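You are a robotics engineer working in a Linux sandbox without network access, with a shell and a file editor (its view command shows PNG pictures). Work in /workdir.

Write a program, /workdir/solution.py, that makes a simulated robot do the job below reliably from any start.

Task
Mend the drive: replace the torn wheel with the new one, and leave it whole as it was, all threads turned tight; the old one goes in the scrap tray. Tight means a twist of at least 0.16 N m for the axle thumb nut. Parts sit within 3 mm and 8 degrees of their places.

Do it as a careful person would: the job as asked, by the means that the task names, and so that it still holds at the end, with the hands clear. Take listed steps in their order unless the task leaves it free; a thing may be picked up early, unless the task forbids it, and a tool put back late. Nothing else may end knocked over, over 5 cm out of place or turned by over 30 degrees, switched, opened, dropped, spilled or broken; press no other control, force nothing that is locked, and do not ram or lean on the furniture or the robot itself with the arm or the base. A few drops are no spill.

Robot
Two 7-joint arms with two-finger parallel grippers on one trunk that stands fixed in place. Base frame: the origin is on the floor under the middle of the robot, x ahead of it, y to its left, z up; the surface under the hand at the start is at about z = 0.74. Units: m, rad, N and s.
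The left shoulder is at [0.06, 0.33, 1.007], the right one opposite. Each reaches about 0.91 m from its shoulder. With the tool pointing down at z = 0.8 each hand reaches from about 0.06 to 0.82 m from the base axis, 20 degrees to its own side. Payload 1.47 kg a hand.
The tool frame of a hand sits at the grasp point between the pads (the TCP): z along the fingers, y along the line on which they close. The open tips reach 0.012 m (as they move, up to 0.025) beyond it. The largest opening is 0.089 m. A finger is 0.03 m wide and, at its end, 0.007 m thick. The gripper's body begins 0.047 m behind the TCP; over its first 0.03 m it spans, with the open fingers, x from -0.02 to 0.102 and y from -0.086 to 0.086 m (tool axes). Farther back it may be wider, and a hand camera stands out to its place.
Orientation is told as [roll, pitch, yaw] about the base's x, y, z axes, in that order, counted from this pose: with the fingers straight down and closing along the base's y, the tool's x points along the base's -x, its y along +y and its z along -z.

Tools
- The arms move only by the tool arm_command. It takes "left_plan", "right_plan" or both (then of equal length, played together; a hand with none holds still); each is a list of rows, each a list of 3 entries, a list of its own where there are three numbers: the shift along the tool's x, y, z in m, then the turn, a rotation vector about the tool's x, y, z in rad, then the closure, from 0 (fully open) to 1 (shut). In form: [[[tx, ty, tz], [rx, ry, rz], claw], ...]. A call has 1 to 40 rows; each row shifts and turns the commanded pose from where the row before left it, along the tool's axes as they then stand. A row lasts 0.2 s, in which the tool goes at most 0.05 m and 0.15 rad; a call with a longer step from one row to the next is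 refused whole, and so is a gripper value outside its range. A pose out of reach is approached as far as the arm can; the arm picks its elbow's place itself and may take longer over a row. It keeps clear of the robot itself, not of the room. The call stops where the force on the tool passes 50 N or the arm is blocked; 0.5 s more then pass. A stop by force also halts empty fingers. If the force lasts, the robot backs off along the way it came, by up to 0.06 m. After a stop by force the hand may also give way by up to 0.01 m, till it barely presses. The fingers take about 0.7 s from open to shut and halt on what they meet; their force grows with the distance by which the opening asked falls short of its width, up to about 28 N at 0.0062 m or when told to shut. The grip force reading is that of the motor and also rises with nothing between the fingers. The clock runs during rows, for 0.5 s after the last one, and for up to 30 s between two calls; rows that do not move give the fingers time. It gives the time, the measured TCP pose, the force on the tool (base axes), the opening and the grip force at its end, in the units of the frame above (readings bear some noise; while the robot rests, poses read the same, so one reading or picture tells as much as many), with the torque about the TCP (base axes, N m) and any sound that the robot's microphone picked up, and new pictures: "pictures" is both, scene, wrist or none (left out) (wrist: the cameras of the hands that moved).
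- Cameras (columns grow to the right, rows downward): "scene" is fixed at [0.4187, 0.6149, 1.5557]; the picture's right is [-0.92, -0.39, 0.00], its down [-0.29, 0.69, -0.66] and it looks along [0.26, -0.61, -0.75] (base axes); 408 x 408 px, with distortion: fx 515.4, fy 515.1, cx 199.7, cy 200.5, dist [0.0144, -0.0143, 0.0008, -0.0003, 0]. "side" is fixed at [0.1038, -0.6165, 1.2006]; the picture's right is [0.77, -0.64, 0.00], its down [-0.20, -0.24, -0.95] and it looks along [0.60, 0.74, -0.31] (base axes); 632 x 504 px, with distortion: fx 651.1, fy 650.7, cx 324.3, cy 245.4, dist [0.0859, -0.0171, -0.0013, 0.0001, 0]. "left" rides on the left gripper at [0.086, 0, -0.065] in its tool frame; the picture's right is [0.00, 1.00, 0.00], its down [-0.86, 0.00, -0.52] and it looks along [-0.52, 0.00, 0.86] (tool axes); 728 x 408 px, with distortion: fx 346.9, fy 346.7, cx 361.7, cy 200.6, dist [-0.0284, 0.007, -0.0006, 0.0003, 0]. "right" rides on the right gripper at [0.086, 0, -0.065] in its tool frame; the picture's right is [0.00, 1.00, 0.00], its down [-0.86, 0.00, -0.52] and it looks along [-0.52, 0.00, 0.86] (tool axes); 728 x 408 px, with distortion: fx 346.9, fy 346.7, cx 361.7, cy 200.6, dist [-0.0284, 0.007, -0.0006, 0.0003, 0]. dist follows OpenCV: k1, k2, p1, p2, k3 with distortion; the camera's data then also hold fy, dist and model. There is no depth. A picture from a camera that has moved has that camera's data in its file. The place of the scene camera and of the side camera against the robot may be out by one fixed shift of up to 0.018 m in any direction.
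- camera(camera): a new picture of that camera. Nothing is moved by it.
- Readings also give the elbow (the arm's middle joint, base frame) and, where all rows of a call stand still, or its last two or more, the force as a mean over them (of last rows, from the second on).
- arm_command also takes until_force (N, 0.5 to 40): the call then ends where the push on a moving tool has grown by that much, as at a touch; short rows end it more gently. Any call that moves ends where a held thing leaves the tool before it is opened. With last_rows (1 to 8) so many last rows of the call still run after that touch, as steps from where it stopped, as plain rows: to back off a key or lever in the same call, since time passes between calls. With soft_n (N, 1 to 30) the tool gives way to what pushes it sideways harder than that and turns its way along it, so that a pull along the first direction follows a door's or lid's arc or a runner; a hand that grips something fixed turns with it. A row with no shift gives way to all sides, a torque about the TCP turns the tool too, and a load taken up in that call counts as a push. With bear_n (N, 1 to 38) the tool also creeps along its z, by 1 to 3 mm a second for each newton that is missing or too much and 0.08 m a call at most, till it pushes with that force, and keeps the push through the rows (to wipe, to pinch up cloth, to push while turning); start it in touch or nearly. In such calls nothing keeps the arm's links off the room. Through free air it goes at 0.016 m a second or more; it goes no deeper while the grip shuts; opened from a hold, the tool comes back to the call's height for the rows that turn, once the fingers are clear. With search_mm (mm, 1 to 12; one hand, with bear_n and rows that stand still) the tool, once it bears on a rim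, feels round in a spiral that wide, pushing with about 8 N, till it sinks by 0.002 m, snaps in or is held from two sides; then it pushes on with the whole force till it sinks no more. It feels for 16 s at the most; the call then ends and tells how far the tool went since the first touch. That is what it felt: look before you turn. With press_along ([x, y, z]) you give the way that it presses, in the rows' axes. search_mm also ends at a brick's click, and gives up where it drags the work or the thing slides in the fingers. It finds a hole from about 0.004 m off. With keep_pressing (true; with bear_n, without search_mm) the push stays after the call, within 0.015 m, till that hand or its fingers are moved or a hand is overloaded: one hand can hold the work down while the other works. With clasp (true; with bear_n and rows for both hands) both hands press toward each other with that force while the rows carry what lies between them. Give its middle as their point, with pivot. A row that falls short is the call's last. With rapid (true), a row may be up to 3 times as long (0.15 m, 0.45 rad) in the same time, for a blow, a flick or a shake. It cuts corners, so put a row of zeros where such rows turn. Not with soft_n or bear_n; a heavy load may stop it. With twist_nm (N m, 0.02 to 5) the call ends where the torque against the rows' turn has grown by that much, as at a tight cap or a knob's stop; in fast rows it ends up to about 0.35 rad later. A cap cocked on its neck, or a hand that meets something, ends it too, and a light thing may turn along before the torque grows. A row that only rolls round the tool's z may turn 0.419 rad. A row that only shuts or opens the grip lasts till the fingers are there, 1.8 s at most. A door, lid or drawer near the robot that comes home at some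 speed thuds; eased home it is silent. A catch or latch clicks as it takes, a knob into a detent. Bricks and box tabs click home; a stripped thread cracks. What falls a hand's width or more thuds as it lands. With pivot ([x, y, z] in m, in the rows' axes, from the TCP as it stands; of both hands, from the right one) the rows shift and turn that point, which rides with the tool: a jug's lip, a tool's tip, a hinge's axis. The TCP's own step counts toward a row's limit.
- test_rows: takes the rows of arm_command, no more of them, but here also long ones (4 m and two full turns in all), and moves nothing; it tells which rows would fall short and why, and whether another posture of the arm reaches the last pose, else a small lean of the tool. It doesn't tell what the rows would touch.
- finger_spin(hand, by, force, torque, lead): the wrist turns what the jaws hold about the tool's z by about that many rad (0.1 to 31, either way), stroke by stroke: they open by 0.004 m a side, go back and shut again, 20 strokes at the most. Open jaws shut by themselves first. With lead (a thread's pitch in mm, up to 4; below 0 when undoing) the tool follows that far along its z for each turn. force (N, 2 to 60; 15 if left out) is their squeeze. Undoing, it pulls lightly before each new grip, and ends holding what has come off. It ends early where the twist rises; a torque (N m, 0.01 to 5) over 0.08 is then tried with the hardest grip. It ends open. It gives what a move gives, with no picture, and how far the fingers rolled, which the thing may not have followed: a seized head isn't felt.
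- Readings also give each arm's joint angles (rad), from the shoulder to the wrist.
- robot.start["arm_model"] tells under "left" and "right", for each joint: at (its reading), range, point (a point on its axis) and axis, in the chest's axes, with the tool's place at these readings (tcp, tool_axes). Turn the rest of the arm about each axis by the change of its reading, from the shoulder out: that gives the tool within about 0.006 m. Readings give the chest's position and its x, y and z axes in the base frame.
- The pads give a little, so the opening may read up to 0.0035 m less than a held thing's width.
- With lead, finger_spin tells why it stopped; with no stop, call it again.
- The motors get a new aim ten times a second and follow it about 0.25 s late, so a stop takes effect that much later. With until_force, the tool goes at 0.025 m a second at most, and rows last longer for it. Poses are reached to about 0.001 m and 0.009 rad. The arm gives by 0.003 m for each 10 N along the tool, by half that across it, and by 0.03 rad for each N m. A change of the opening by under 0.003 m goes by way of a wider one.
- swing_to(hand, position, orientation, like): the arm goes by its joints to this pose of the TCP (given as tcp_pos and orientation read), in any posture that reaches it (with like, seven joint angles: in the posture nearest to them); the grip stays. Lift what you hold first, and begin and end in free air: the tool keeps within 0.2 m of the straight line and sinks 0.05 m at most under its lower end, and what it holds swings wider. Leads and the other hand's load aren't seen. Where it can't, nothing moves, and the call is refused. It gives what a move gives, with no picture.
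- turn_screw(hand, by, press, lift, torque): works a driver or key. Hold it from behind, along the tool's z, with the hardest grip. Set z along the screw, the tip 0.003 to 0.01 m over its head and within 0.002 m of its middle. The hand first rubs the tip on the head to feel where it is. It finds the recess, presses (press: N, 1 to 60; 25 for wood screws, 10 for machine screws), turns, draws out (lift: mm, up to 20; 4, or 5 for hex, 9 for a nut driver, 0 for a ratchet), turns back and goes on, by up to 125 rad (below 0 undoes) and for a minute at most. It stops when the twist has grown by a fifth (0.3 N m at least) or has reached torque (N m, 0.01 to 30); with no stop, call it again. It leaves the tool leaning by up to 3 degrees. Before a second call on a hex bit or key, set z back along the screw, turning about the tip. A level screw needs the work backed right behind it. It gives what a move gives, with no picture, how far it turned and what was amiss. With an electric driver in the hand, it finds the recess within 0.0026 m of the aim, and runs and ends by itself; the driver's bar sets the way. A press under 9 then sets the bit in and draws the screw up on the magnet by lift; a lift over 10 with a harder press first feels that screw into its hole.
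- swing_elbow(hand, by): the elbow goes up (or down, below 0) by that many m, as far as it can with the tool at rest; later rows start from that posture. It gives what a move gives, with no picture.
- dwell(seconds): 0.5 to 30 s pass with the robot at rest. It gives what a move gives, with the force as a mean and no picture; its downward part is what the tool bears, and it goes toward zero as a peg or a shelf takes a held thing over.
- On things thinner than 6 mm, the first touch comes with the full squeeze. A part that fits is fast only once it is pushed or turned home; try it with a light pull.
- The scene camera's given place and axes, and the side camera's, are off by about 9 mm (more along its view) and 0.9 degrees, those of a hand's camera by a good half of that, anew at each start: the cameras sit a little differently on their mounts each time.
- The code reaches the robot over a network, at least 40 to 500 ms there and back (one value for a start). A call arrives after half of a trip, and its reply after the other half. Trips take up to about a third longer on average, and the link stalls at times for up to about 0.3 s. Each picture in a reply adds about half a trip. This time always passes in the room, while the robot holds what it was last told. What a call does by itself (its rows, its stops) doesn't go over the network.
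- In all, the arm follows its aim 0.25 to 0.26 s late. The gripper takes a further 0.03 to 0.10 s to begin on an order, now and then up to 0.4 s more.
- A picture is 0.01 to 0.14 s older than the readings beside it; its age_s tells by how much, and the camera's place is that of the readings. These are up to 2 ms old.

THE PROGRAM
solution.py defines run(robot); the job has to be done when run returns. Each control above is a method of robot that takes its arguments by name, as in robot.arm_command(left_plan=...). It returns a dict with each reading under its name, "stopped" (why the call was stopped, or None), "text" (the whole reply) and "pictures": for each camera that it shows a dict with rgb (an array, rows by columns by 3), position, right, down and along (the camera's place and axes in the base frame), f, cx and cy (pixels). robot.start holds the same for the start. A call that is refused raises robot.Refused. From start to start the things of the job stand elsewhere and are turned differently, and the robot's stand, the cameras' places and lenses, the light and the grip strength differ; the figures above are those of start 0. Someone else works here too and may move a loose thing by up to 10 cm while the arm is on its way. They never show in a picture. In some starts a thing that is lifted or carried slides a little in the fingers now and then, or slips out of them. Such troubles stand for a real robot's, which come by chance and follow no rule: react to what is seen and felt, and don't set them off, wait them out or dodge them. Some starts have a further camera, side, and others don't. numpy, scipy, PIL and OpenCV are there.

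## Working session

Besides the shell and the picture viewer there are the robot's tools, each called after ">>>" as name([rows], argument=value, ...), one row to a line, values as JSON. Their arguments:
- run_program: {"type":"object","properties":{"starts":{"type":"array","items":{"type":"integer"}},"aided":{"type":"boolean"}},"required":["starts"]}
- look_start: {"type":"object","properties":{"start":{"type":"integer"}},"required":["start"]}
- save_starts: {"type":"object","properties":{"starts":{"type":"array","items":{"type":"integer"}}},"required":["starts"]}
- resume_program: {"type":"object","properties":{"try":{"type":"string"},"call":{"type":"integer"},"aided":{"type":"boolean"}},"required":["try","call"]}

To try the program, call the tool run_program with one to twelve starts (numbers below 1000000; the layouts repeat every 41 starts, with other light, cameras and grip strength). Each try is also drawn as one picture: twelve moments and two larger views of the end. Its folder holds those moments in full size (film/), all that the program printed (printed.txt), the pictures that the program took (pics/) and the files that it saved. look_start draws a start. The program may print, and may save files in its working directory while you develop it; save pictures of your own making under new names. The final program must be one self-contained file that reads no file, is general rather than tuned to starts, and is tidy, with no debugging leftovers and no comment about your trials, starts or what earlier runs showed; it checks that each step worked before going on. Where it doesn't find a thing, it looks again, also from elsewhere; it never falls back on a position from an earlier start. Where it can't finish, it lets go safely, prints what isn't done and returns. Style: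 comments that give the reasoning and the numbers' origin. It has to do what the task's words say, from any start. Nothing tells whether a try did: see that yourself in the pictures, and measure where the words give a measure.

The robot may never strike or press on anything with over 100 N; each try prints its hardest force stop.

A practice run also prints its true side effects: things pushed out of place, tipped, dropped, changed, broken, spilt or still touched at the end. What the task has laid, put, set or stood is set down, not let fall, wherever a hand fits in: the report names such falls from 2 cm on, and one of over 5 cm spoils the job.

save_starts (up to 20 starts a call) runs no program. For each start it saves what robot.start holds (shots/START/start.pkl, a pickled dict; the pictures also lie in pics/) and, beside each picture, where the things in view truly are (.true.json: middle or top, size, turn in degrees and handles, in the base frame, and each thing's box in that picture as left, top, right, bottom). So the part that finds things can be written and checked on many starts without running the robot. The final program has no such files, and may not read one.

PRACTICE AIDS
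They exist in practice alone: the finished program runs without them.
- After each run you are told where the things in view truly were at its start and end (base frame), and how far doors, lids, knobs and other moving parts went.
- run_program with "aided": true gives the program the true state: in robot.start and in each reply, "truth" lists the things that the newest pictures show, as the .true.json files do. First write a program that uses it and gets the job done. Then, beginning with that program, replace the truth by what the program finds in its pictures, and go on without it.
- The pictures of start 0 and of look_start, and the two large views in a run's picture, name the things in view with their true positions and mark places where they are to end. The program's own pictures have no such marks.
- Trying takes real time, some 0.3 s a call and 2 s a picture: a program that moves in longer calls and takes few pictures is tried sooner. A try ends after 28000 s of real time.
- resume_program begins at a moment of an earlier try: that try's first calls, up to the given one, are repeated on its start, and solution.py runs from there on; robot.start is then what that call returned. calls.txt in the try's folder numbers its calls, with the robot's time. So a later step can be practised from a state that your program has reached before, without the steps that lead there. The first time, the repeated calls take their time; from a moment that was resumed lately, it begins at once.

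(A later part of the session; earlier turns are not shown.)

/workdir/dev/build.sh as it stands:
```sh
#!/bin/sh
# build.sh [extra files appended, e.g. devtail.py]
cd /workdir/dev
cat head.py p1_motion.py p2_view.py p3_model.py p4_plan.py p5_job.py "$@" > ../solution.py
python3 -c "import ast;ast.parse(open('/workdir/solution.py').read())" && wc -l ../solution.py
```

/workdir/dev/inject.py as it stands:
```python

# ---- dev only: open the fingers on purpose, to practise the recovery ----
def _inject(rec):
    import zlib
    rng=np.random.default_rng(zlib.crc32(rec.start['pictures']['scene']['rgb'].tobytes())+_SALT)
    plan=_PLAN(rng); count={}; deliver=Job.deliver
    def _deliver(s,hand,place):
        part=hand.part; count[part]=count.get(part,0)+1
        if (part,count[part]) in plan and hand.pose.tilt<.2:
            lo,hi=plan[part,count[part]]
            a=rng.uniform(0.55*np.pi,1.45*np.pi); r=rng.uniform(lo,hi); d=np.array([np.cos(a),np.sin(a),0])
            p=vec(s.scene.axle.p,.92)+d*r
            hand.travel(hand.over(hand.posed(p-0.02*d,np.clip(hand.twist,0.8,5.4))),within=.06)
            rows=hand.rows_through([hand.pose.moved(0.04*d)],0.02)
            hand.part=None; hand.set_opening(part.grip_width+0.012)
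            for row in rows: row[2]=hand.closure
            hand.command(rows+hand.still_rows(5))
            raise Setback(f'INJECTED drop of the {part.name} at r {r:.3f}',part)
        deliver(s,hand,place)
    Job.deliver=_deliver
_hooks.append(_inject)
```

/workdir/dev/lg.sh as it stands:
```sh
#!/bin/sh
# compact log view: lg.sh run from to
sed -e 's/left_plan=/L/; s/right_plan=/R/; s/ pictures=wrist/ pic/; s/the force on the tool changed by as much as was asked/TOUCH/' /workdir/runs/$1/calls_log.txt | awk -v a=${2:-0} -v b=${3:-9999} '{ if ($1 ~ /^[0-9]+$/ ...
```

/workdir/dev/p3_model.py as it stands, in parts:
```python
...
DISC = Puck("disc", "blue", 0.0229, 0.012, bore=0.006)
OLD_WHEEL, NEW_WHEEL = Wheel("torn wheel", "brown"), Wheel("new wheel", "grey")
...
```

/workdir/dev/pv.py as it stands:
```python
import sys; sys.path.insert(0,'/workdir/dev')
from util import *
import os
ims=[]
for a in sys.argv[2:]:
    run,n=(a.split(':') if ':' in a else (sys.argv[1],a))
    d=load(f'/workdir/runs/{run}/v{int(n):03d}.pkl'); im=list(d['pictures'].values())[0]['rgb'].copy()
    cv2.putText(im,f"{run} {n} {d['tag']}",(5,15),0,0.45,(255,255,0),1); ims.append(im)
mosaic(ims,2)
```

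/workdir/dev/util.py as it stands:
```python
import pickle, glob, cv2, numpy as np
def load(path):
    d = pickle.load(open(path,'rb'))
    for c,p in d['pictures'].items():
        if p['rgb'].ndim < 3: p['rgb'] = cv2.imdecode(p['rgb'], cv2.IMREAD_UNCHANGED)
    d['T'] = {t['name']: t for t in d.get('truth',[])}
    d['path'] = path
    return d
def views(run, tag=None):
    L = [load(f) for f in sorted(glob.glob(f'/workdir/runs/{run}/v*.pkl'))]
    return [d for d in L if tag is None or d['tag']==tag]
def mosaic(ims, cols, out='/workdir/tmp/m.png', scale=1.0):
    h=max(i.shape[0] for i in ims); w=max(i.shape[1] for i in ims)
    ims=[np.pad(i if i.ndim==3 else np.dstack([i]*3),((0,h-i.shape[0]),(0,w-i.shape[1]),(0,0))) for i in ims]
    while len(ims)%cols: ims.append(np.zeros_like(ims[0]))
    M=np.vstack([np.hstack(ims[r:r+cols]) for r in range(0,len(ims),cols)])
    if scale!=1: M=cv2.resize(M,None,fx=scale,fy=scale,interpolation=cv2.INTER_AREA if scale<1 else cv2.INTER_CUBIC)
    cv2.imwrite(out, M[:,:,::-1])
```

```bash
cd /workdir/runs; grep -H -i "left the tool" 01[2-6]_*/calls_log.txt 018*/calls_log.txt | sed -e 's/calls_log.txt://; s/ F \[.*|/ |/' | cut -c1-220; grep -H -i "slipped" 01[2-6]_*/printed.txt | cut -c1-200
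```

```text
012_start0/70 317.0 take/lift/feel  left_plan=8 until_force=10 [0.5657, 0.0198, 0.8807] [-0.002, 0.002, 0.002] | stopped in row 8 (left hand): the held thing left the tool; the commanded pose is now the measured one
012_start0/105 379.8 take/lift/feel  left_plan=16 until_force=10 [0.5651, 0.0205, 0.8912] [0.002, 0.002, -0.003] | stopped in row 15 (left hand): the held thing left the tool; the commanded pose is now the measured one
013_start14/146 484.1 lift/rise/move  left_plan=10 [0.4823, 0.1686, 0.896] [-0.001, -0.008, 0.408] | stopped in row 8 (left hand): the held thing left the tool; the commanded pose is now the measured one
014_start4/46 264.5 take_off/set_down/move  right_plan=8 [0.4796, -0.099, 0.8042] [-0.005, -0.003, 0.002] | stopped in row 8 (right hand): the held thing left the tool; the commanded pose is now the measured one
014_start4/139 422.7 lift/rise/move  right_plan=10 [0.5409, -0.2611, 0.8804] [-0.007, -0.007, 1.106] | stopped in row 8 (right hand): the held thing left the tool; the commanded pose is now the measured one
015_start17/64 303.5 lift/rise/move  left_plan=5 [0.5653, 0.0202, 0.9206] [-0.004, -0.007, -1.566] | stopped in row 5 (left hand): the held thing left the tool; the commanded pose is now the measured one
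015_start20/76 336.0 lift/rise/move  right_plan=4 [0.5649, -0.0298, 0.92] [0.003, 0.007, 1.052] | stopped in row 4 (right hand): the held thing left the tool; the commanded pose is now the measured one
015_start28/155 635.2 lift/rise/move  right_plan=9 [0.4137, -0.0364, 0.9213] [-0.002, -0.005, -0.099] | stopped in row 9 (right hand): the held thing left the tool; the commanded pose is now the measured one
016_start17/45 267.8 carry/travel/move  left_plan=4 [0.4461, -0.0391, 0.9204] [-0.005, -0.005, 0.264] | stopped in row 2 (left hand): the held thing left the tool; the commanded pose is now the measured one
016_start18/47 283.6 take_off/set_down/move  left_plan=8 [0.5209, 0.1195, 0.8062] [0.003, -0.004, -1.044] | stopped in row 8 (left hand): the held thing left the tool; the commanded pose is now the measured one
016_start18/64 325.8 carry/travel/move  left_plan=40 [0.6376, 0.0704, 0.9195] [0.0, 0.007, 1.813] | stopped in row 15 (left hand): the held thing left the tool; the commanded pose is now the measured one
016_start28/104 376.6 lift/rise/move  right_plan=9 [0.415, -0.0354, 0.9062] [0.003, 0.0, -0.101] | stopped in row 8 (right hand): the held thing left the tool; the commanded pose is now the measured one
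016_start28/117 395.6 lift/rise/move  right_plan=9 [0.4065, -0.0222, 0.9208] [-0.005, -0.002, -0.121] | stopped in row 9 (right hand): the held thing left the tool; the commanded pose is now the measured one
016_start28/129 413.0 lift/rise/move  right_plan=9 [0.4042, -0.0353, 0.9198] [0.0, 0.002, -0.141] | stopped in row 9 (right hand): the held thing left the tool; the commanded pose is now the measured one
016_start29/61 289.9 lift/rise/move  right_plan=4 [0.5657, -0.0298, 0.9207] [0.001, 0.002, 0.003] | stopped in row 4 (right hand): the held thing left the tool; the commanded pose is now the measured one
016_start29/74 309.6 lift/rise/move  right_plan=4 [0.565, -0.0303, 0.9199] [0.0, 0.005, 0.002] | stopped in row 4 (right hand): the held thing left the tool; the commanded pose is now the measured one
016_start29/124 409.8 lift/rise/move  right_plan=9 [0.411, -0.1639, 0.9202] [0.005, 0.0, -0.396] | stopped in row 9 (right hand): the held thing left the tool; the commanded pose is now the measured one
012_start0/printed.txt:Trying again: the disc slipped out of the fingers.
012_start0/printed.txt:Trying again: the torn wheel slipped out of the fingers.
013_start14/printed.txt:Trying again: the disc slipped out of the fingers.
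014_start13/printed.txt:Trying again: the disc slipped out of the fingers.
014_start13/printed.txt:Trying again: the new wheel slipped out of the fingers.
014_start4/printed.txt:Trying again: the nut slipped out of the fingers.
014_start4/printed.txt:Trying again: the torn wheel slipped out of the fingers.
014_start4/printed.txt:Trying again: the torn wheel slipped out of the fingers.
014_start4/printed.txt:Trying again: the disc slipped out of the fingers.
015_start17/printed.txt:trouble the disc slipped out of the fingers
015_start20/printed.txt:trouble the disc slipped out of the fingers
015_start20/printed.txt:trouble the torn wheel slipped out of the fingers
015_start28/printed.txt:trouble the new wheel slipped out of the fingers
016_start17/printed.txt:Trying again: the nut slipped out of the fingers.
016_start18/printed.txt:Trying again: the nut slipped out of the fingers.
016_start18/printed.txt:Trying again: the disc slipped out of the fingers.
016_start28/printed.txt:Trying again: the new wheel slipped out of the fingers.
016_start28/printed.txt:Trying again: the new wheel slipped out of the fingers.
016_start28/printed.txt:Trying again: the new wheel slipped out of the fingers.
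016_start29/printed.txt:Trying again: the disc slipped out of the fingers.
016_start29/printed.txt:Trying again: the disc slipped out of the fingers.
016_start29/printed.txt:Trying again: the new wheel slipped out of the fingers.
```

```bash
cd /workdir/dev; cat > plan2.py <<'EOF'
_SALT=2
def _PLAN(rng): return {(DISC,1):(0.005,0.10),([OLD_WHEEL,NEW_WHEEL][rng.integers(2)],1):(0.005,0.11)}
EOF
./build.sh devtail.py inject.py plan2.py
```

```text
1741 ../solution.py
```

>>> run_program(starts=[49,50,51,52,53,54,55,56,57,58,59,60], aided=true)

```text
start 49: the program ran to its end; ended at 926 s after 224 calls; force stops 0; side effects: none; picture: runs/019_start49/film.png
truly, at the start (base frame, m): new wheel middle [0.52, -0.246, 0.757], turned -37.0 degrees; clamp disc middle [0.565, -0.08, 0.832], turned -90.0 degrees; axle thumb nut middle [0.565, -0.08, 0.846], turned -90.0 degrees; torn wheel middle [0.565, -0.08, 0.809], turned -90.0 degrees; scrap top [0.621, 0.132, 0.744], turned -96.0 degrees; scrap tray middle [0.621, 0.132, 0.752], turned -96.0 degrees
truly, at the end (base frame, m): new wheel middle [0.565, -0.08, 0.809], turned -30.0 degrees; clamp disc middle [0.565, -0.08, 0.832], turned -71.0 degrees; axle thumb nut middle [0.565, -0.08, 0.846], turned -70.0 degrees; torn wheel middle [0.622, 0.132, 0.761], turned 14.0 degrees; scrap top [0.621, 0.132, 0.744], turned -96.0 degrees; colour tile middle [0.505, 0.87, 0.749], turned -82.0 degrees
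Trying again: INJECTED drop of the disc at r 0.046.
Trying again: the right hand cannot get at the disc.
Trying again: INJECTED drop of the torn wheel at r 0.042.
Trying again: the disc is not where it was.
The drive is mended and its nut is tight.

start 50: the program ran to its end; ended at 803 s after 251 calls; force stops 0; side effects: none; picture: runs/019_start50/film.png
truly, at the start (base frame, m): new wheel middle [0.737, 0.014, 0.757], turned 175.0 degrees; clamp disc middle [0.615, 0.02, 0.832], turned -90.0 degrees; axle thumb nut middle [0.615, 0.02, 0.846], turned -90.0 degrees; torn wheel middle [0.615, 0.02, 0.809], turned -90.0 degrees; scrap top [0.671, 0.281, 0.744], turned -57.0 degrees; scrap tray middle [0.671, 0.281, 0.752], turned -57.0 degrees
truly, at the end (base frame, m): new wheel middle [0.615, 0.02, 0.809], turned 90.0 degrees; clamp disc middle [0.615, 0.02, 0.832], turned -2.0 degrees; axle thumb nut middle [0.615, 0.02, 0.846], turned 81.0 degrees; torn wheel middle [0.672, 0.28, 0.761], turned -66.0 degrees; scrap top [0.671, 0.281, 0.744], turned -57.0 degrees; scrap tray middle [0.671, 0.281, 0.752], turned -57.0 degrees
Trying again: INJECTED drop of the disc at r 0.076.
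Trying again: the disc sticks.
Trying again: INJECTED drop of the new wheel at r 0.006.
Trying again: the disc cannot be brought to its place like this.
The drive is mended and its nut is tight.

start 51: the program ran to its end; ended at 725 s after 189 calls; force stops 0; side effects: none; picture: runs/019_start51/film.png
truly, at the start (base frame, m): new wheel middle [0.538, -0.244, 0.757], turned 157.0 degrees; clamp disc middle [0.665, -0.13, 0.832], turned -90.0 degrees; axle thumb nut middle [0.665, -0.13, 0.846], turned -90.0 degrees; torn wheel middle [0.665, -0.13, 0.809], turned -90.0 degrees; scrap top [0.636, 0.083, 0.744], turned -78.0 degrees; scrap tray middle [0.636, 0.083, 0.752], turned -78.0 degrees
truly, at the end (base frame, m): new wheel middle [0.665, -0.13, 0.809], turned 150.0 degrees; clamp disc middle [0.665, -0.13, 0.832], turned 164.0 degrees; axle thumb nut middle [0.665, -0.13, 0.846], turned -111.0 degrees; torn wheel middle [0.637, 0.084, 0.761], turned 172.0 degrees; scrap top [0.636, 0.083, 0.744], turned -78.0 degrees
Trying again: INJECTED drop of the disc at r 0.088.
Trying again: INJECTED drop of the torn wheel at r 0.057.
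The drive is mended and its nut is tight.

start 52: the program ran to its end; ended at 796 s after 235 calls; force stops 0; side effects: none; picture: runs/019_start52/film.png
truly, at the start (base frame, m): new wheel middle [0.748, -0.392, 0.757], turned -85.0 degrees; clamp disc middle [0.715, -0.13, 0.832], turned -90.0 degrees; axle thumb nut middle [0.715, -0.13, 0.846], turned -90.0 degrees; torn wheel middle [0.715, -0.13, 0.809], turned -90.0 degrees; scrap top [0.707, 0.13, 0.744], turned -61.0 degrees
truly, at the end (base frame, m): new wheel middle [0.715, -0.13, 0.809], turned 90.0 degrees; clamp disc middle [0.715, -0.13, 0.832], turned -31.0 degrees; axle thumb nut middle [0.715, -0.13, 0.846], turned -90.0 degrees; torn wheel middle [0.711, 0.135, 0.761], turned -31.0 degrees; scrap top [0.707, 0.13, 0.744], turned -61.0 degrees; colour tile middle [0.655, 0.82, 0.749], turned -82.0 degrees
Trying again: the left arm did not get through (it fell short).
Trying again: INJECTED drop of the disc at r 0.090.
Trying again: INJECTED drop of the new wheel at r 0.056.
The drive is mended and its nut is tight.

start 53: the program ran to its end; ended at 745 s after 211 calls; force stops 0; side effects: none; picture: runs/019_start53/film.png
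truly, at the start (base frame, m): new wheel middle [0.568, -0.325, 0.757], turned -149.0 degrees; clamp disc middle [0.565, -0.13, 0.832], turned -90.0 degrees; axle thumb nut middle [0.565, -0.13, 0.846], turned -90.0 degrees; torn wheel middle [0.565, -0.13, 0.809], turned -90.0 degrees; scrap top [0.599, 0.142, 0.744], turned -78.0 degrees; scrap tray middle [0.599, 0.142, 0.752], turned -78.0 degrees
truly, at the end (base frame, m): new wheel middle [0.565, -0.13, 0.809], turned -90.0 degrees; clamp disc middle [0.565, -0.13, 0.832], turned -142.0 degrees; axle thumb nut middle [0.565, -0.13, 0.846], turned -60.0 degrees; torn wheel middle [0.598, 0.142, 0.761], turned 72.0 degrees; scrap top [0.599, 0.142, 0.744], turned -78.0 degrees
Trying again: INJECTED drop of the disc at r 0.079.
Trying again: INJECTED drop of the torn wheel at r 0.027.
The drive is mended and its nut is tight.

start 54: the program ran to its end; ended at 714 s after 204 calls; force stops 0; side effects: none; picture: runs/019_start54/film.png
truly, at the start (base frame, m): new wheel middle [0.447, -0.156, 0.757], turned 94.0 degrees; clamp disc middle [0.565, 0.02, 0.832], turned -90.0 degrees; axle thumb nut middle [0.565, 0.02, 0.846], turned -90.0 degrees; torn wheel middle [0.565, 0.02, 0.809], turned -90.0 degrees; scrap top [0.55, 0.272, 0.744], turned -67.0 degrees
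truly, at the end (base frame, m): new wheel middle [0.565, 0.02, 0.809], turned 150.0 degrees; clamp disc middle [0.565, 0.02, 0.832], turned -98.0 degrees; axle thumb nut middle [0.565, 0.02, 0.846], turned 80.0 degrees; torn wheel middle [0.551, 0.273, 0.761], turned -57.0 degrees; scrap top [0.55, 0.272, 0.744], turned -67.0 degrees; scrap tray middle [0.55, 0.272, 0.752], turned -67.0 degrees
Trying again: INJECTED drop of the disc at r 0.069.
Trying again: INJECTED drop of the torn wheel at r 0.075.
Trying again: the new wheel has moved.
The drive is mended and its nut is tight.

start 55: the program ran to its end; ended at 759 s after 229 calls; force stops 0; side effects: none; picture: runs/019_start55/film.png
truly, at the start (base frame, m): new wheel middle [0.693, -0.084, 0.757], turned -87.0 degrees; clamp disc middle [0.665, 0.07, 0.832], turned -90.0 degrees; axle thumb nut middle [0.665, 0.07, 0.846], turned -90.0 degrees; torn wheel middle [0.665, 0.07, 0.809], turned -90.0 degrees; scrap top [0.601, 0.245, 0.744], turned -55.0 degrees; scrap tray middle [0.601, 0.245, 0.752], turned -55.0 degrees
truly, at the end (base frame, m): new wheel middle [0.665, 0.07, 0.809], turned -30.0 degrees; clamp disc middle [0.665, 0.07, 0.832], turned 138.0 degrees; axle thumb nut middle [0.665, 0.07, 0.846], turned 88.0 degrees; torn wheel middle [0.603, 0.244, 0.761], turned -165.0 degrees; scrap top [0.6, 0.245, 0.744], turned -55.0 degrees; scrap tray middle [0.6, 0.245, 0.752], turned -55.0 degrees
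Trying again: INJECTED drop of the disc at r 0.022.
Trying again: INJECTED drop of the torn wheel at r 0.040.
The drive is mended and its nut is tight.

start 56: the program ran to its end; ended at 843 s after 232 calls; force stops 0; side effects: none; picture: runs/019_start56/film.png
truly, at the start (base frame, m): new wheel middle [0.699, -0.141, 0.757], turned -67.0 degrees; clamp disc middle [0.565, 0.02, 0.832], turned -90.0 degrees; axle thumb nut middle [0.565, 0.02, 0.846], turned -90.0 degrees; torn wheel middle [0.565, 0.02, 0.809], turned -90.0 degrees; scrap top [0.505, 0.215, 0.744], turned -116.0 degrees; scrap tray middle [0.505, 0.215, 0.752], turned -116.0 degrees
truly, at the end (base frame, m): new wheel middle [0.494, -0.015, 0.806], turned 171.0 degrees; clamp disc middle [0.471, 0.006, 0.746], turned -58.0 degrees; axle thumb nut middle [0.553, -0.107, 0.748], turned 150.0 degrees; torn wheel middle [0.506, 0.215, 0.761], turned 154.0 degrees; scrap top [0.505, 0.215, 0.744], turned -116.0 degrees; scrap tray middle [0.505, 0.215, 0.752], turned -116.0 degrees
Trying again: INJECTED drop of the disc at r 0.069.
Trying again: INJECTED drop of the new wheel at r 0.042.
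Stopped: the new wheel cannot be got at.
Not done: put the new wheel on; put the disc on; put the nut on; turn the nut tight.

start 57: the program ran to its end; ended at 773 s after 205 calls; force stops 0; side effects: none; picture: runs/019_start57/film.png
truly, at the start (base frame, m): new wheel middle [0.625, -0.106, 0.757], turned 51.0 degrees; clamp disc middle [0.615, 0.07, 0.832], turned -90.0 degrees; axle thumb nut middle [0.615, 0.07, 0.846], turned -90.0 degrees; torn wheel middle [0.615, 0.07, 0.809], turned -90.0 degrees; scrap top [0.56, 0.254, 0.744], turned -52.0 degrees; scrap tray middle [0.56, 0.254, 0.752], turned -52.0 degrees
truly, at the end (base frame, m): new wheel middle [0.615, 0.07, 0.809], turned 30.0 degrees; clamp disc middle [0.615, 0.07, 0.832], turned -93.0 degrees; axle thumb nut middle [0.615, 0.07, 0.846], turned 76.0 degrees; torn wheel middle [0.56, 0.254, 0.761], turned -102.0 degrees; scrap top [0.559, 0.254, 0.744], turned -52.0 degrees; scrap tray middle [0.559, 0.254, 0.752], turned -52.0 degrees
Trying again: INJECTED drop of the disc at r 0.055.
Trying again: INJECTED drop of the torn wheel at r 0.076.
The drive is mended and its nut is tight.

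start 58: the program ran to its end; ended at 763 s after 222 calls; force stops 0; side effects: none; picture: runs/019_start58/film.png
truly, at the start (base frame, m): new wheel middle [0.575, -0.168, 0.757], turned -64.0 degrees; clamp disc middle [0.565, 0.02, 0.832], turned -90.0 degrees; axle thumb nut middle [0.565, 0.02, 0.846], turned -90.0 degrees; torn wheel middle [0.565, 0.02, 0.809], turned -90.0 degrees; scrap top [0.545, 0.223, 0.744], turned -107.0 degrees; scrap tray middle [0.545, 0.223, 0.752], turned -107.0 degrees
truly, at the end (base frame, m): new wheel middle [0.565, 0.02, 0.809], turned -30.0 degrees; clamp disc middle [0.565, 0.02, 0.832], turned -22.0 degrees; axle thumb nut middle [0.565, 0.02, 0.846], turned 107.0 degrees; torn wheel middle [0.546, 0.225, 0.761], turned -98.0 degrees; scrap top [0.545, 0.223, 0.744], turned -107.0 degrees; scrap tray middle [0.545, 0.223, 0.752], turned -107.0 degrees
Trying again: INJECTED drop of the disc at r 0.044.
Trying again: INJECTED drop of the torn wheel at r 0.107.
Trying again: the disc has moved.
The drive is mended and its nut is tight.

start 59: the program ran to its end; ended at 797 s after 230 calls; force stops 0; side effects: none; picture: runs/019_start59/film.png
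truly, at the start (base frame, m): new wheel middle [0.486, -0.027, 0.757], turned -55.0 degrees; clamp disc middle [0.615, 0.02, 0.832], turned -90.0 degrees; axle thumb nut middle [0.615, 0.02, 0.846], turned -90.0 degrees; torn wheel middle [0.615, 0.02, 0.809], turned -90.0 degrees; scrap top [0.531, 0.276, 0.744], turned -91.0 degrees; scrap tray middle [0.531, 0.276, 0.752], turned -91.0 degrees
truly, at the end (base frame, m): new wheel middle [0.615, 0.02, 0.809], turned -30.0 degrees; clamp disc middle [0.615, 0.021, 0.832], turned 179.0 degrees; axle thumb nut middle [0.615, 0.02, 0.846], turned 44.0 degrees; torn wheel middle [0.531, 0.278, 0.761], turned -81.0 degrees; scrap top [0.531, 0.278, 0.744], turned -91.0 degrees; scrap tray middle [0.531, 0.278, 0.752], turned -91.0 degrees
Trying again: the nut slipped out of the fingers.
Trying again: the disc slipped out of the fingers.
Trying again: INJECTED drop of the disc at r 0.087.
Trying again: INJECTED drop of the new wheel at r 0.079.
The drive is mended and its nut is tight.

start 60: the program ran to its end; ended at 720 s after 192 calls; force stops 0; side effects: none; picture: runs/019_start60/film.png
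truly, at the start (base frame, m): new wheel middle [0.605, -0.118, 0.757], turned 78.0 degrees; clamp disc middle [0.565, 0.02, 0.832], turned -90.0 degrees; axle thumb nut middle [0.565, 0.02, 0.846], turned -90.0 degrees; torn wheel middle [0.565, 0.02, 0.809], turned -90.0 degrees; scrap top [0.624, 0.237, 0.744], turned -74.0 degrees; scrap tray middle [0.624, 0.237, 0.752], turned -74.0 degrees
truly, at the end (base frame, m): new wheel middle [0.565, 0.02, 0.809], turned 90.0 degrees; clamp disc middle [0.565, 0.02, 0.832], turned -148.0 degrees; axle thumb nut middle [0.565, 0.02, 0.846], turned 106.0 degrees; torn wheel middle [0.625, 0.236, 0.761], turned -23.0 degrees; scrap top [0.624, 0.237, 0.744], turned -74.0 degrees; scrap tray middle [0.624, 0.237, 0.752], turned -74.0 degrees
Trying again: INJECTED drop of the disc at r 0.030.
Trying again: INJECTED drop of the new wheel at r 0.029.
The drive is mended and its nut is tight.
```

```bash
cd /workdir/dev; python3 summ.py 019_start49 019_start50 019_start52 019_start56
```

```text
== 019_start49
   64 PRINT Trying again: INJECTED drop of the disc at r 0.046.
   72 inspect disc True 0.85 [ 0.5423 -0.09 0.8218] err [-0.2 0.3 -0.7] tilt 26 truth [0.54, -0.091, 0.828] tilt 25
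   76 PRINT Trying again: the right hand cannot get at the disc.
   83 GRIP torn wheel lean 0 rel 0 a -7 d 6.8
   88 PRINT Trying again: INJECTED drop of the torn wheel at r 0.042.
   98 inspect torn wheel True 0.94 [ 0.4464 -0.1649 0.74 ] err [0.4 0.1 0. ] tilt 0 truth [0.446, -0.165, 0.757] tilt 180
   103 recognise disc False 0.02 {'centre': [0.376, -0.209, 0.746], 'tilt': 0}
   103 PRINT Trying again: the disc is not where it was.
   112 inspect disc False 0.38 {'centre': [0.376, -0.209, 0.746], 'tilt': 0}
   124 inspect disc True 0.88 [ 0.3761 -0.2093 0.74 ] err [ 0.1 -0.3 0. ] tilt 0 truth [0.376, -0.209, 0.746] tilt 0
161 643.2 deliver/slip_on/sink  R5 bear_n=8 search_mm=4 [0.5646, -0.0809, 0.8384] [0.028, -0.003, -0.517] F [7.3, 1.5, 6.4] w 0.0345 | 
   224 PRINT The drive is mended and its nut is tight.
== 019_start50
   25 recognise scrap tray True 0.80 [0.6755 0.283 0.74 ] err [4.5 2. 0.5] yaw 0.4 tilt 0 truth [0.671, 0.281, 0.752] tilt 0
   65 PRINT Trying again: INJECTED drop of the disc at r 0.076.
   73 inspect disc True 0.87 [0.54 0.0187 0.7464] err [ 0.3 -0.3 0.1] tilt 16 truth [0.538, 0.019, 0.752] tilt 165
   83 GRIP disc lean 14 rel 0 a -0 d 5.1
85 338.5 take/lift/feel  L23 until_force=10 [0.5357, 0.0169, 0.8048] [0.011, -0.249, -0.063] F [0.1, 0.4, -0.6] w 0.0446  | stopped in row 12 (left hand): TOUCH; the commanded pose now lies 
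86 340.1 take/lift/feel  L14 until_force=10 [0.5345, 0.0168, 0.8098] [0.014, -0.234, -0.056] F [-1.0, 1.1, -3.0] w 0.0446  | stopped in row 5 (left hand): TOUCH; the commanded pose now lies 
87 341.4 take/lift/feel  L13 until_force=10 [0.5356, 0.0162, 0.8123] [0.01, -0.248, -0.052] F [-0.3, 0.5, -2.2] w 0.0446  | stopped in row 3 (left hand): TOUCH; the commanded pose now lies o
   89 PRINT Trying again: the disc sticks.
   97 inspect disc True 0.89 [0.5285 0.0136 0.74 ] err [ 0.5 -0.4 0. ] tilt 0 truth [0.528, 0.014, 0.746] tilt 180
   126 GRIP new wheel lean 10 rel 10 a -0 d 5.2
   131 PRINT Trying again: INJECTED drop of the new wheel at r 0.006.
   140 inspect new wheel True 0.98 [0.6149 0.0198 0.792 ] err [-0.1 -0.2 0. ] yaw -0.1 tilt 0 truth [0.615, 0.02, 0.809] tilt 0
160 495.6 deliver/slip_on/sink  L5 bear_n=8 search_mm=4 [0.6155, 0.0203, 0.8401] [0.0, 0.018, -2.089] F [-0.4, -0.7, 0.6] w 0.0298 | stopped in row 5 (left hand): it sank and bears again, or
   176 GRIP disc lean 0 rel 0 a 6 d 4.7
   179 PRINT Trying again: the disc cannot be brought to its place like this.
230 629.3 deliver/slip_on/sink  L5 bear_n=8 search_mm=4 [0.615, 0.02, 0.8708] [0.005, -0.003, -1.234] F [-0.1, -0.9, 0.5] w 0.0322 | stopped in row 5 (left hand): it sank and bears again, or
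   251 PRINT The drive is mended and its nut is tight.
== 019_start52
   20 PRINT Trying again: the left arm did not get through (it fell short).
   42 recognise new wheel False 0.43 {'centre': [0.748, -0.392, 0.757], 'tilt': 0}
   42 recognise scrap tray True 1.00 [0.7101 0.135 0.74 ] err [3.1 5. 0.5] yaw 0.2 tilt 0 truth [0.707, 0.13, 0.752] tilt 0
   44 recognise new wheel False 0.39 {'centre': [0.748, -0.392, 0.757], 'tilt': 0}
   85 PRINT Trying again: INJECTED drop of the disc at r 0.090.
   93 inspect disc True 0.87 [0.5983 0.0953 0.74 ] err [-0.7 -0.7 0. ] tilt 0 truth [0.599, 0.096, 0.746] tilt 0
   141 PRINT Trying again: INJECTED drop of the new wheel at r 0.056.
   150 inspect new wheel True 0.99 [ 0.6851 -0.1464 0.7835] err [-0.7 0.3 0.7] tilt 18 truth [0.681, -0.149, 0.799] tilt 18
   158 GRIP new wheel lean 18 rel 0 a -0 d 6.8
   180 recognise disc True 0.56 [0.5986 0.0961 0.74 ] err [-0.4 0.1 0. ] tilt 0 truth [0.599, 0.096, 0.746] tilt 0
   235 PRINT The drive is mended and its nut is tight.
== 019_start56
   66 PRINT Trying again: INJECTED drop of the disc at r 0.069.
   75 inspect disc True 0.91 [0.4709 0.0072 0.74 ] err [-0.1 1.2 0. ] tilt 0 truth [0.471, 0.006, 0.746] tilt 180
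   106 PRINT Trying again: INJECTED drop of the new wheel at r 0.042.
   116 inspect new wheel False 0.47 {'centre': [0.494, -0.015, 0.806], 'tilt': 90}
   129 inspect new wheel False 0.49 {'centre': [0.494, -0.015, 0.806], 'tilt': 90}
   144 inspect new wheel False 0.42 {'centre': [0.494, -0.015, 0.806], 'tilt': 90}
   159 inspect new wheel False 0.36 {'centre': [0.494, -0.015, 0.806], 'tilt': 90}
   169 inspect new wheel False 0.27 {'centre': [0.494, -0.015, 0.806], 'tilt': 90}
   184 inspect new wheel False 0.49 {'centre': [0.494, -0.015, 0.806], 'tilt': 90}
   196 inspect new wheel False 0.25 {'centre': [0.494, -0.015, 0.806], 'tilt': 90}
   204 inspect new wheel True 0.59 [0.6188 0.167 0.8631] err [138.3 181.7 67.3] tilt 53 truth [0.494, -0.015, 0.806] tilt 90
   231 inspect new wheel True 0.67 [0.7206 0.1261 0.8137] err [242.6 140.6 13.6] tilt 70 truth [0.494, -0.015, 0.806] tilt 90
   231 PRINT Stopped: the new wheel cannot be got at.
   232 PRINT Not done: put the new wheel on; put the disc on; put the nut on; turn the nut tight.
```

```bash
cd /workdir/dev; python3 pv.py 019_start56 110 112 114 116; ./lg.sh 019_start56 100 117 200
```

```text
100 381.4 approach/confirm/look  R1 pic [0.6975, -0.1381, 0.8131] [0.002, -0.002, -0.644] F [-0.5, 0.3, -0.1] Tz -0.01 w 0.0466 j237 0.848 -0.159 -2.274  | 
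      # recognise new wheel True [0.88] [ 0.6989 -0.14    0.74  ] err [-0.1  1.   0. ] yaw 0.3 tilt 0 truth [0.699, -0.141, 0.757] tilt 0
101 382.7 approach/settle/move  R3 [0.6987, -0.14, 0.8109] [0.002, -0.002, -0.635] F [0.5, 0.3, -0.3] Tz 0.0 w 0.0466 j237 0.853 -0.155 -2.285  | 
102 384.5 take/approach/feel  R6 until_force=6 [0.7003, -0.1395, 0.7879] [-0.005, 0.001, -0.644] F [0.0, -1.1, 0.3] Tz 0.0 w 0.0466 j237 0.901 -0.15 -2.274  | 
103 385.9 shift/take/work_fingers  R2 [0.7001, -0.1396, 0.788] [-0.005, 0.001, -0.644] F [-0.8, 0.0, 1.3] Tz -0.01 w 0.03 j237 0.899 -0.15 -2.274  | 
104 388.4 lift/rise/move  R9 [0.6993, -0.1389, 0.9197] [-0.007, 0.002, -0.644] F [0.2, 0.0, -1.1] Tz -0.03 w 0.03 j237 0.775 -0.173 -2.262  | 
105 391.0 shift/travel/move  R10 [0.5509, 0.0304, 0.9168] [0.002, 0.004, -0.293] F [-0.2, 0.4, -1.5] Tz 0.0 w 0.03 j237 0.515 -0.077 -2.243  | 
106 393.2 shift  R8 [0.5227, 0.0616, 0.9197] [0.002, 0.004, -0.293] F [-0.1, 0.4, 0.0] Tz 0.0 w 0.0425 j237 0.501 -0.054 -2.166  | 
      # PRINT Trying again: INJECTED drop of the new wheel at r 0.042.
107 394.8 rise/move  R5 [0.5259, 0.0612, 0.9723] [0.002, 0.004, -0.293] F [0.1, -0.3, -0.2] Tz 0.02 w 0.0424 j237 0.48 -0.045 -2.164  | 
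108 399.6 use/retire/move  R21 [0.4976, -0.5011, 0.9995] [0.005, 0.0, -1.168] F [-0.2, 0.0, 0.0] Tz 0.01 w 0.0426 j237 -0.026 -0.508 -2.339  | 
109 403.6 inspect/travel/move  L17 [0.523, 0.0612, 0.9684] [0.002, 0.004, 0.079] F [1.1, -0.6, -0.4] Tz -0.02 w 0.089 j237 0.279 0.695 -2.403  | 
110 404.4 search/inspect/look  L1 pic [0.523, 0.0613, 0.9685] [0.002, 0.004, 0.079] F [-0.3, 0.0, -0.5] Tz 0.0 w 0.089 j237 0.278 0.693 -2.405  | 
111 407.6 inspect/travel/move  L12 [0.5226, 0.0614, 0.9751] [-0.003, 0.002, 1.473] F [0.3, 0.4, -0.2] Tz 0.02 w 0.089 j237 0.239 0.525 -1.052  | 
112 408.4 search/inspect/look  L1 pic [0.5226, 0.0614, 0.975] [-0.002, 0.002, 1.473] F [-0.5, -0.7, -0.8] Tz -0.04 w 0.089 j237 0.239 0.525 -1.052  | 
113 411.7 inspect/travel/move  L13 [0.5234, 0.0604, 0.9734] [0.0, 0.002, 2.873] F [0.5, -0.2, -0.1] Tz 0.01 w 0.089 j237 0.23 0.375 0.323  | 
114 412.5 search/inspect/look  L1 pic [0.5232, 0.0601, 0.9732] [0.0, 0.002, 2.871] F [-0.3, 0.0, -0.9] Tz 0.0 w 0.089 j237 0.23 0.375 0.321  | 
115 415.9 inspect/travel/move  L13 [0.5225, 0.0612, 0.9733] [-0.005, 0.002, -2.004] F [-0.4, -0.8, -0.5] Tz 0.03 w 0.089 j237 0.222 0.236 1.703  | 
116 416.7 search/inspect/look  L1 pic [0.5225, 0.0613, 0.9734] [-0.005, 0.002, -2.005] F [0.6, -0.5, 0.8] Tz -0.04 w 0.089 j237 0.222 0.236 1.703  | 
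      # inspect new wheel False [0.47, 0.46, 0.4, 0.28, 0.36, 0.26] {'centre': [0.494, -0.015, 0.806], 'tilt': 90}
117 440.3 use/retire/move  L40 [0.5, 0.5029, 0.9992] [0.0, 0.002, 1.166] F [-0.4, -0.6, 0.5] Tz 0.01 w 0.089 j237 -0.009 -0.241 -2.349  | 
```

View /workdir/tmp/m.png

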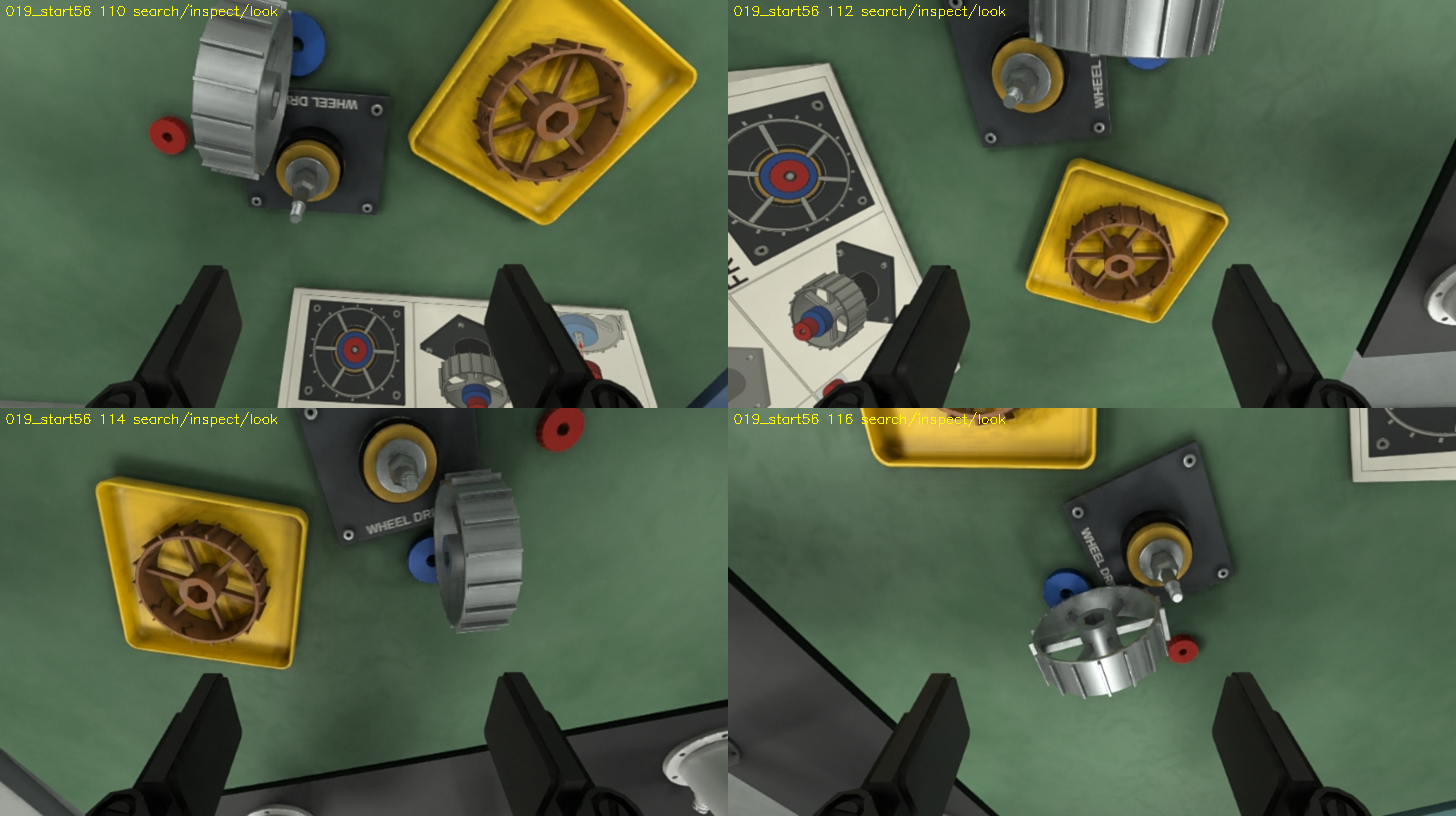

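```bash
cd /workdir/dev; python3 summ.py 019_start51 019_start53 019_start54 019_start55 019_start57 019_start58 019_start59 019_start60 | grep -v "is mended"; ./lg.sh 019_start52 11 33 190
```

```text
== 019_start51
   63 PRINT Trying again: INJECTED drop of the disc at r 0.088.
   71 inspect disc True 0.84 [ 0.6471 -0.0315 0.74 ] err [-0.9 0.5 0. ] tilt 0 truth [0.648, -0.032, 0.746] tilt 180
   81 PRINT Trying again: INJECTED drop of the torn wheel at r 0.057.
   90 inspect torn wheel True 0.96 [ 0.6299 -0.1318 0.7839] err [-0.6 0.1 0.3] tilt 16 truth [0.626, -0.132, 0.8] tilt 15
   97 GRIP torn wheel lean 15 rel 0 a 1 d 7.0
   135 recognise disc True 0.60 [ 0.6475 -0.0318 0.74 ] err [-0.5 0.2 0. ] tilt 0 truth [0.648, -0.032, 0.746] tilt 180
150 511.7 deliver/slip_on/sink  R5 bear_n=8 search_mm=4 [0.6661, -0.1297, 0.8524] [-0.018, 0.009, -0.536] F [-0.8, 0.0, 0.3] w 0.0445 | stopped in row 5 (right hand): it sank and bears again
== 019_start53
   64 PRINT Trying again: INJECTED drop of the disc at r 0.079.
   72 inspect disc True 0.93 [ 0.5334 -0.2084 0.7462] err [0.4 0. 0. ] tilt 16 truth [0.533, -0.21, 0.752] tilt 16
   81 GRIP disc lean 15 rel 0 a 0 d 3.5
   105 PRINT Trying again: INJECTED drop of the torn wheel at r 0.027.
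   114 inspect torn wheel True 0.96 [ 0.5296 -0.2378 0.7655] err [0.3 0.2 0.2] tilt 11 truth [0.528, -0.235, 0.782] tilt 169
   120 GRIP torn wheel lean 11 rel 0 a 1 d 8.1
173 532.0 deliver/slip_on/sink  R5 bear_n=8 search_mm=4 [0.5652, -0.1293, 0.8504] [0.0, -0.003, 1.054] F [0.3, 0.1, 0.9] w 0.0456 | stopped in row 5 (right hand): it sank and bears again, or
== 019_start54
   66 PRINT Trying again: INJECTED drop of the disc at r 0.069.
   74 inspect disc True 0.87 [0.4748 0.0224 0.74 ] err [-0.2 0.4 0. ] tilt 0 truth [0.475, 0.022, 0.746] tilt 180
   85 PRINT Trying again: INJECTED drop of the torn wheel at r 0.075.
   96 inspect torn wheel True 0.97 [ 0.5067 -0.0508 0.7528] err [-0.4 0. 1.4] tilt 13 truth [0.505, -0.054, 0.768] tilt 13
   104 GRIP torn wheel lean 13 rel 0 a 1 d 8.4
   121 PRINT Trying again: the new wheel has moved.
164 501.4 deliver/slip_on/sink  L5 bear_n=8 search_mm=4 [0.5641, 0.0197, 0.8506] [0.0, 0.004, 0.167] F [0.3, 0.5, 1.4] w 0.0446 | stopped in row 5 (left hand): it sank and bears again, or is
== 019_start55
   25 recognise scrap tray True 0.74 [0.6055 0.2464 0.74 ] err [4.5 1.4 0.5] yaw 0.2 tilt 0 truth [0.601, 0.245, 0.752] tilt 0
   64 PRINT Trying again: INJECTED drop of the disc at r 0.022.
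   72 inspect disc True 0.90 [0.623 0.0679 0.8239] err [-0.8 -0. -0.5] tilt 22 truth [0.626, 0.068, 0.83] tilt 158
   82 GRIP disc lean 17 rel 30 a 11 d 0.9
   88 LAND disc tip 0 lean 30
   105 PRINT Trying again: INJECTED drop of the torn wheel at r 0.040.
   114 inspect torn wheel True 0.77 [0.604 0.2065 0.7556] err [0. 0.2 0.2] tilt 11 truth [0.602, 0.209, 0.772] tilt 168
   121 GRIP torn wheel lean 12 rel 0 a -0 d 6.3
== 019_start57
   63 PRINT Trying again: INJECTED drop of the disc at r 0.055.
   71 inspect disc True 0.93 [0.5824 0.0449 0.8237] err [-0.4 0.7 -0. ] tilt 28 truth [0.585, 0.046, 0.829] tilt 28
   80 GRIP disc lean 2 rel 30 a -6 d 1.2
   84 hold disc 0.51 [ -7.3 0.5 -33.3] rel 34.4 err [ 2.3 2.2 -5.7] tilt 33 truth [0.584, 0.047, 0.898] tilt 28
   86 hold disc 0.53 [ -6.5 0.5 -34.3] rel 34.3 err [ 6.9 2.6 -4.1] tilt 0 truth [0.487, -0.012, 0.898] tilt 5
   86 LAND disc tip 0 lean 34
   102 PRINT Trying again: INJECTED drop of the torn wheel at r 0.076.
   111 inspect torn wheel True 0.88 [0.5969 0.1594 0.7631] err [-0.7 0.4 1.7] tilt 13 truth [0.6, 0.156, 0.778] tilt 13
   117 GRIP torn wheel lean 12 rel 0 a -0 d 7.2
== 019_start58
   66 PRINT Trying again: INJECTED drop of the disc at r 0.044.
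   74 inspect disc True 0.91 [0.5229 0.0218 0.8237] err [0.3 0.7 0.7] tilt 34 truth [0.526, 0.021, 0.828] tilt 146
   83 GRIP disc lean 11 rel 20 a 1 d -0.6
   89 LAND disc tip 0 lean 21
   107 PRINT Trying again: INJECTED drop of the torn wheel at r 0.107.
   119 inspect torn wheel True 0.94 [ 0.4885 -0.0461 0.7514] err [-0.5 -0.1 0.4] tilt 0 truth [0.489, -0.046, 0.768] tilt 1
156 507.6 deliver/slip_on/sink  L5 bear_n=8 search_mm=4 [0.5646, 0.0205, 0.8386] [-0.009, 0.001, 0.529] F [0.3, 0.0, -1.6] w 0.0344 | stopped in row 5 (left hand): it sank and bears again, o
   166 PRINT Trying again: the disc has moved.
== 019_start59
44 262.7 deliver/set_down/move  L8 [0.6447, 0.1479, 0.8223] [-0.009, 0.004, -1.398] F [-0.1, 0.0, -2.2] w 0.0 | stopped in row 7 (left hand): the held thing left the tool; the commanded pose
   45 PRINT Trying again: the nut slipped out of the fingers.
   54 inspect nut True 0.83 [0.6421 0.1511 0.74 ] err [0.1 0.1 0. ] tilt 0 truth [0.642, 0.151, 0.748] tilt 0
63 302.5 take/lift/feel  L8 until_force=10 [0.615, 0.0201, 0.8705] [0.003, -0.005, 0.522] F [-0.2, 1.1, 0.3] w 0.0076  | stopped in row 8 (left hand): TOUCH; the commanded pose now lies on t
   64 PRINT Trying again: the disc slipped out of the fingers.
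   73 inspect disc True 0.89 [0.6147 0.0201 0.826 ] err [-0.3 0.1 0. ] tilt 0 truth [0.615, 0.02, 0.832] tilt 0
   86 PRINT Trying again: INJECTED drop of the disc at r 0.087.
   94 inspect disc True 0.90 [0.5351 0.1675 0.74 ] err [ 0.1 -0.5 0. ] tilt 0 truth [0.535, 0.168, 0.746] tilt 180
   122 PRINT Trying again: INJECTED drop of the new wheel at r 0.079.
   131 inspect new wheel True 0.99 [0.5199 0.109 0.7506] err [ 0. -0.1 0.3] tilt 11 truth [0.517, 0.108, 0.767] tilt 11
   138 GRIP new wheel lean 11 rel 0 a -0 d 7.5
   163 recognise disc True 0.59 [0.5348 0.1678 0.74 ] err [-0.2 -0.2 0. ] tilt 0 truth [0.535, 0.168, 0.746] tilt 180
   165 GRIP disc lean 0 rel 0 a -6 d 4.1
== 019_start60
   25 recognise scrap tray True 0.59 [0.6283 0.2374 0.74 ] err [4.3 0.4 0.5] yaw 0.4 tilt 0 truth [0.624, 0.237, 0.752] tilt 0
   63 PRINT Trying again: INJECTED drop of the disc at r 0.030.
   71 inspect disc True 0.91 [ 0.3904 -0.029 0.74 ] err [0.4 0. 0. ] tilt 0 truth [0.39, -0.029, 0.746] tilt 0
   101 PRINT Trying again: INJECTED drop of the new wheel at r 0.029.
   113 inspect new wheel True 0.70 [ 0.5538 -0.0049 0.8018] err [0.4 0.2 1.3] tilt 64 truth [0.544, -0.017, 0.808] tilt 64
   121 GRIP new wheel lean 63 rel 0 a 1 d 1.9
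11 24.2 measure_drive/calibration_views/move  R14 [0.6944, -0.1309, 0.9949] [-0.004, 0.002, -1.412] F [0.9, 0.2, -0.8] Tz 0.01 w 0.0886 j237 0.791 0.143 -1.388  | 
12 24.9 measure_drive/calibration_views/look  R1 pic [0.6945, -0.1309, 0.9948] [-0.004, 0.002, -1.414] F [0.6, 0.1, 0.6] Tz 0.01 w 0.0886 j237 0.791 0.143 -1.388  | 
13 27.9 calibration_views/use/retire swing_to [0.4997, -0.4999, 0.9997] [0.005, 0.002, -1.171] F [0.1, -0.6, 0.2] Tz 0.02 w 0.0886 j237 -0.016 -0.072 -2.342  | 
14 34.1 measure_drive/calibration_views/move  L24 [0.6907, -0.1138, 0.9212] [-0.206, -0.281, 0.024] F [0.1, 0.3, 0.5] Tz -0.01 w 0.0889 j237 0.951 0.372 -2.396  | 
15 34.9 measure_drive/calibration_views/look  L1 pic [0.6909, -0.1139, 0.9224] [-0.206, -0.283, 0.024] F [0.4, 0.2, -0.1] Tz -0.01 w 0.0889 j237 0.951 0.372 -2.396  | 
16 39.0 measure_drive/calibration_views/move  L17 [0.6553, -0.0924, 0.9096] [-0.119, 0.085, 1.577] F [0.2, 0.5, -0.1] Tz -0.01 w 0.0889 j237 0.946 0.183 -0.883  | 
17 39.8 measure_drive/calibration_views/look  L1 pic [0.6553, -0.0925, 0.9096] [-0.119, 0.085, 1.577] F [0.8, 0.2, -0.1] Tz -0.03 w 0.0889 j237 0.948 0.183 -0.883  | 
18 43.0 measure_drive/calibration_views/move  L13 [0.701, -0.1204, 0.8926] [0.06, 0.349, 2.696] F [-0.3, 0.0, -0.1] Tz 0.0 w 0.0889 j237 1.011 0.017 0.164  | 
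19 43.8 measure_drive/calibration_views/look  L1 pic [0.7011, -0.1204, 0.8927] [0.06, 0.349, 2.696] F [-1.6, 0.3, -0.7] Tz -0.04 w 0.0889 j237 1.011 0.017 0.162  | 
20 45.9 measure_drive/calibration_views/move  L18 [0.6869, -0.1151, 0.9297] [-0.103, 0.236, 2.079] F [0.8, -0.2, -0.8] Tz 0.0 w 0.0889 j237 1.134 0.049 -0.426  | 
      # PRINT Trying again: the left arm did not get through (it fell short).
21 52.5 find_drive/retire/move  L29 [0.504, 0.5004, 0.9959] [0.0, 0.005, 1.164] F [-0.5, 0.8, -0.4] Tz -0.02 w 0.0889 j237 0.005 -0.157 -2.347  | 
22 56.8 measure_drive/calibration_views/move  R17 [0.706, -0.1312, 0.9301] [-0.007, 0.007, -0.302] F [-0.5, -0.5, 0.2] Tz -0.01 w 0.0886 j237 0.843 0.283 -2.454  | 
23 57.6 measure_drive/calibration_views/look  R1 pic [0.706, -0.1313, 0.93] [-0.007, 0.007, -0.302] F [0.3, 0.2, 0.1] Tz -0.03 w 0.0886 j237 0.843 0.283 -2.454  | 
24 59.8 measure_drive/calibration_views/move  R8 [0.6434, -0.1372, 0.9469] [0.005, -0.001, -1.005] F [-0.8, 0.7, -0.3] Tz 0.0 w 0.0886 j237 0.517 0.204 -1.754  | 
25 60.6 measure_drive/calibration_views/look  R1 pic [0.6434, -0.1371, 0.9467] [0.005, -0.001, -1.005] F [-0.5, 0.1, -0.5] Tz 0.01 w 0.0886 j237 0.517 0.204 -1.754  | 
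26 63.3 measure_drive/calibration_views/move  R10 [0.7392, -0.1775, 0.9156] [0.038, 0.028, -1.901] F [0.7, 0.1, 0.8] Tz 0.01 w 0.0886 j237 0.867 0.033 -1.011  | 
27 64.2 measure_drive/calibration_views/look  R1 pic [0.7392, -0.1774, 0.9158] [0.038, 0.028, -1.901] F [-0.7, 0.3, -0.5] Tz -0.01 w 0.0886 j237 0.866 0.033 -1.011  | 
28 67.4 measure_drive/calibration_views/move  R12 [0.7067, -0.1314, 0.8959] [0.002, 0.0, -3.0] F [-0.1, 0.3, -0.4] Tz 0.04 w 0.0886 j237 0.826 -0.136 0.11  | 
29 68.1 measure_drive/calibration_views/look  R1 pic [0.7068, -0.1315, 0.8961] [0.002, 0.0, -3.0] F [0.1, -0.1, 0.7] Tz 0.0 w 0.0886 j237 0.826 -0.136 0.11  | 
30 71.7 measure_drive/calibration_views/move  R14 [0.697, -0.1258, 0.9926] [0.049, 0.005, -1.403] F [-0.1, 0.3, -0.5] Tz 0.04 w 0.0886 j237 0.721 0.141 -1.388  | 
31 72.4 measure_drive/calibration_views/look  R1 pic [0.6969, -0.1258, 0.9926] [0.051, 0.005, -1.403] F [-0.7, 0.8, 0.1] Tz 0.01 w 0.0886 j237 0.721 0.141 -1.386  | 
32 75.9 calibration_views/use/retire swing_to [0.5011, -0.4998, 1.0006] [-0.002, -0.004, -1.167] F [-0.6, -0.7, 0.1] Tz 0.01 w 0.0886 j237 -0.01 -0.073 -2.339  | 
33 81.3 measure_drive/calibration_views/move  L24 [0.6859, -0.1124, 0.927] [-0.199, -0.292, 0.019] F [0.4, 0.1, 0.6] Tz 0.03 w 0.0889 j237 0.901 0.279 -2.421  | 
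```

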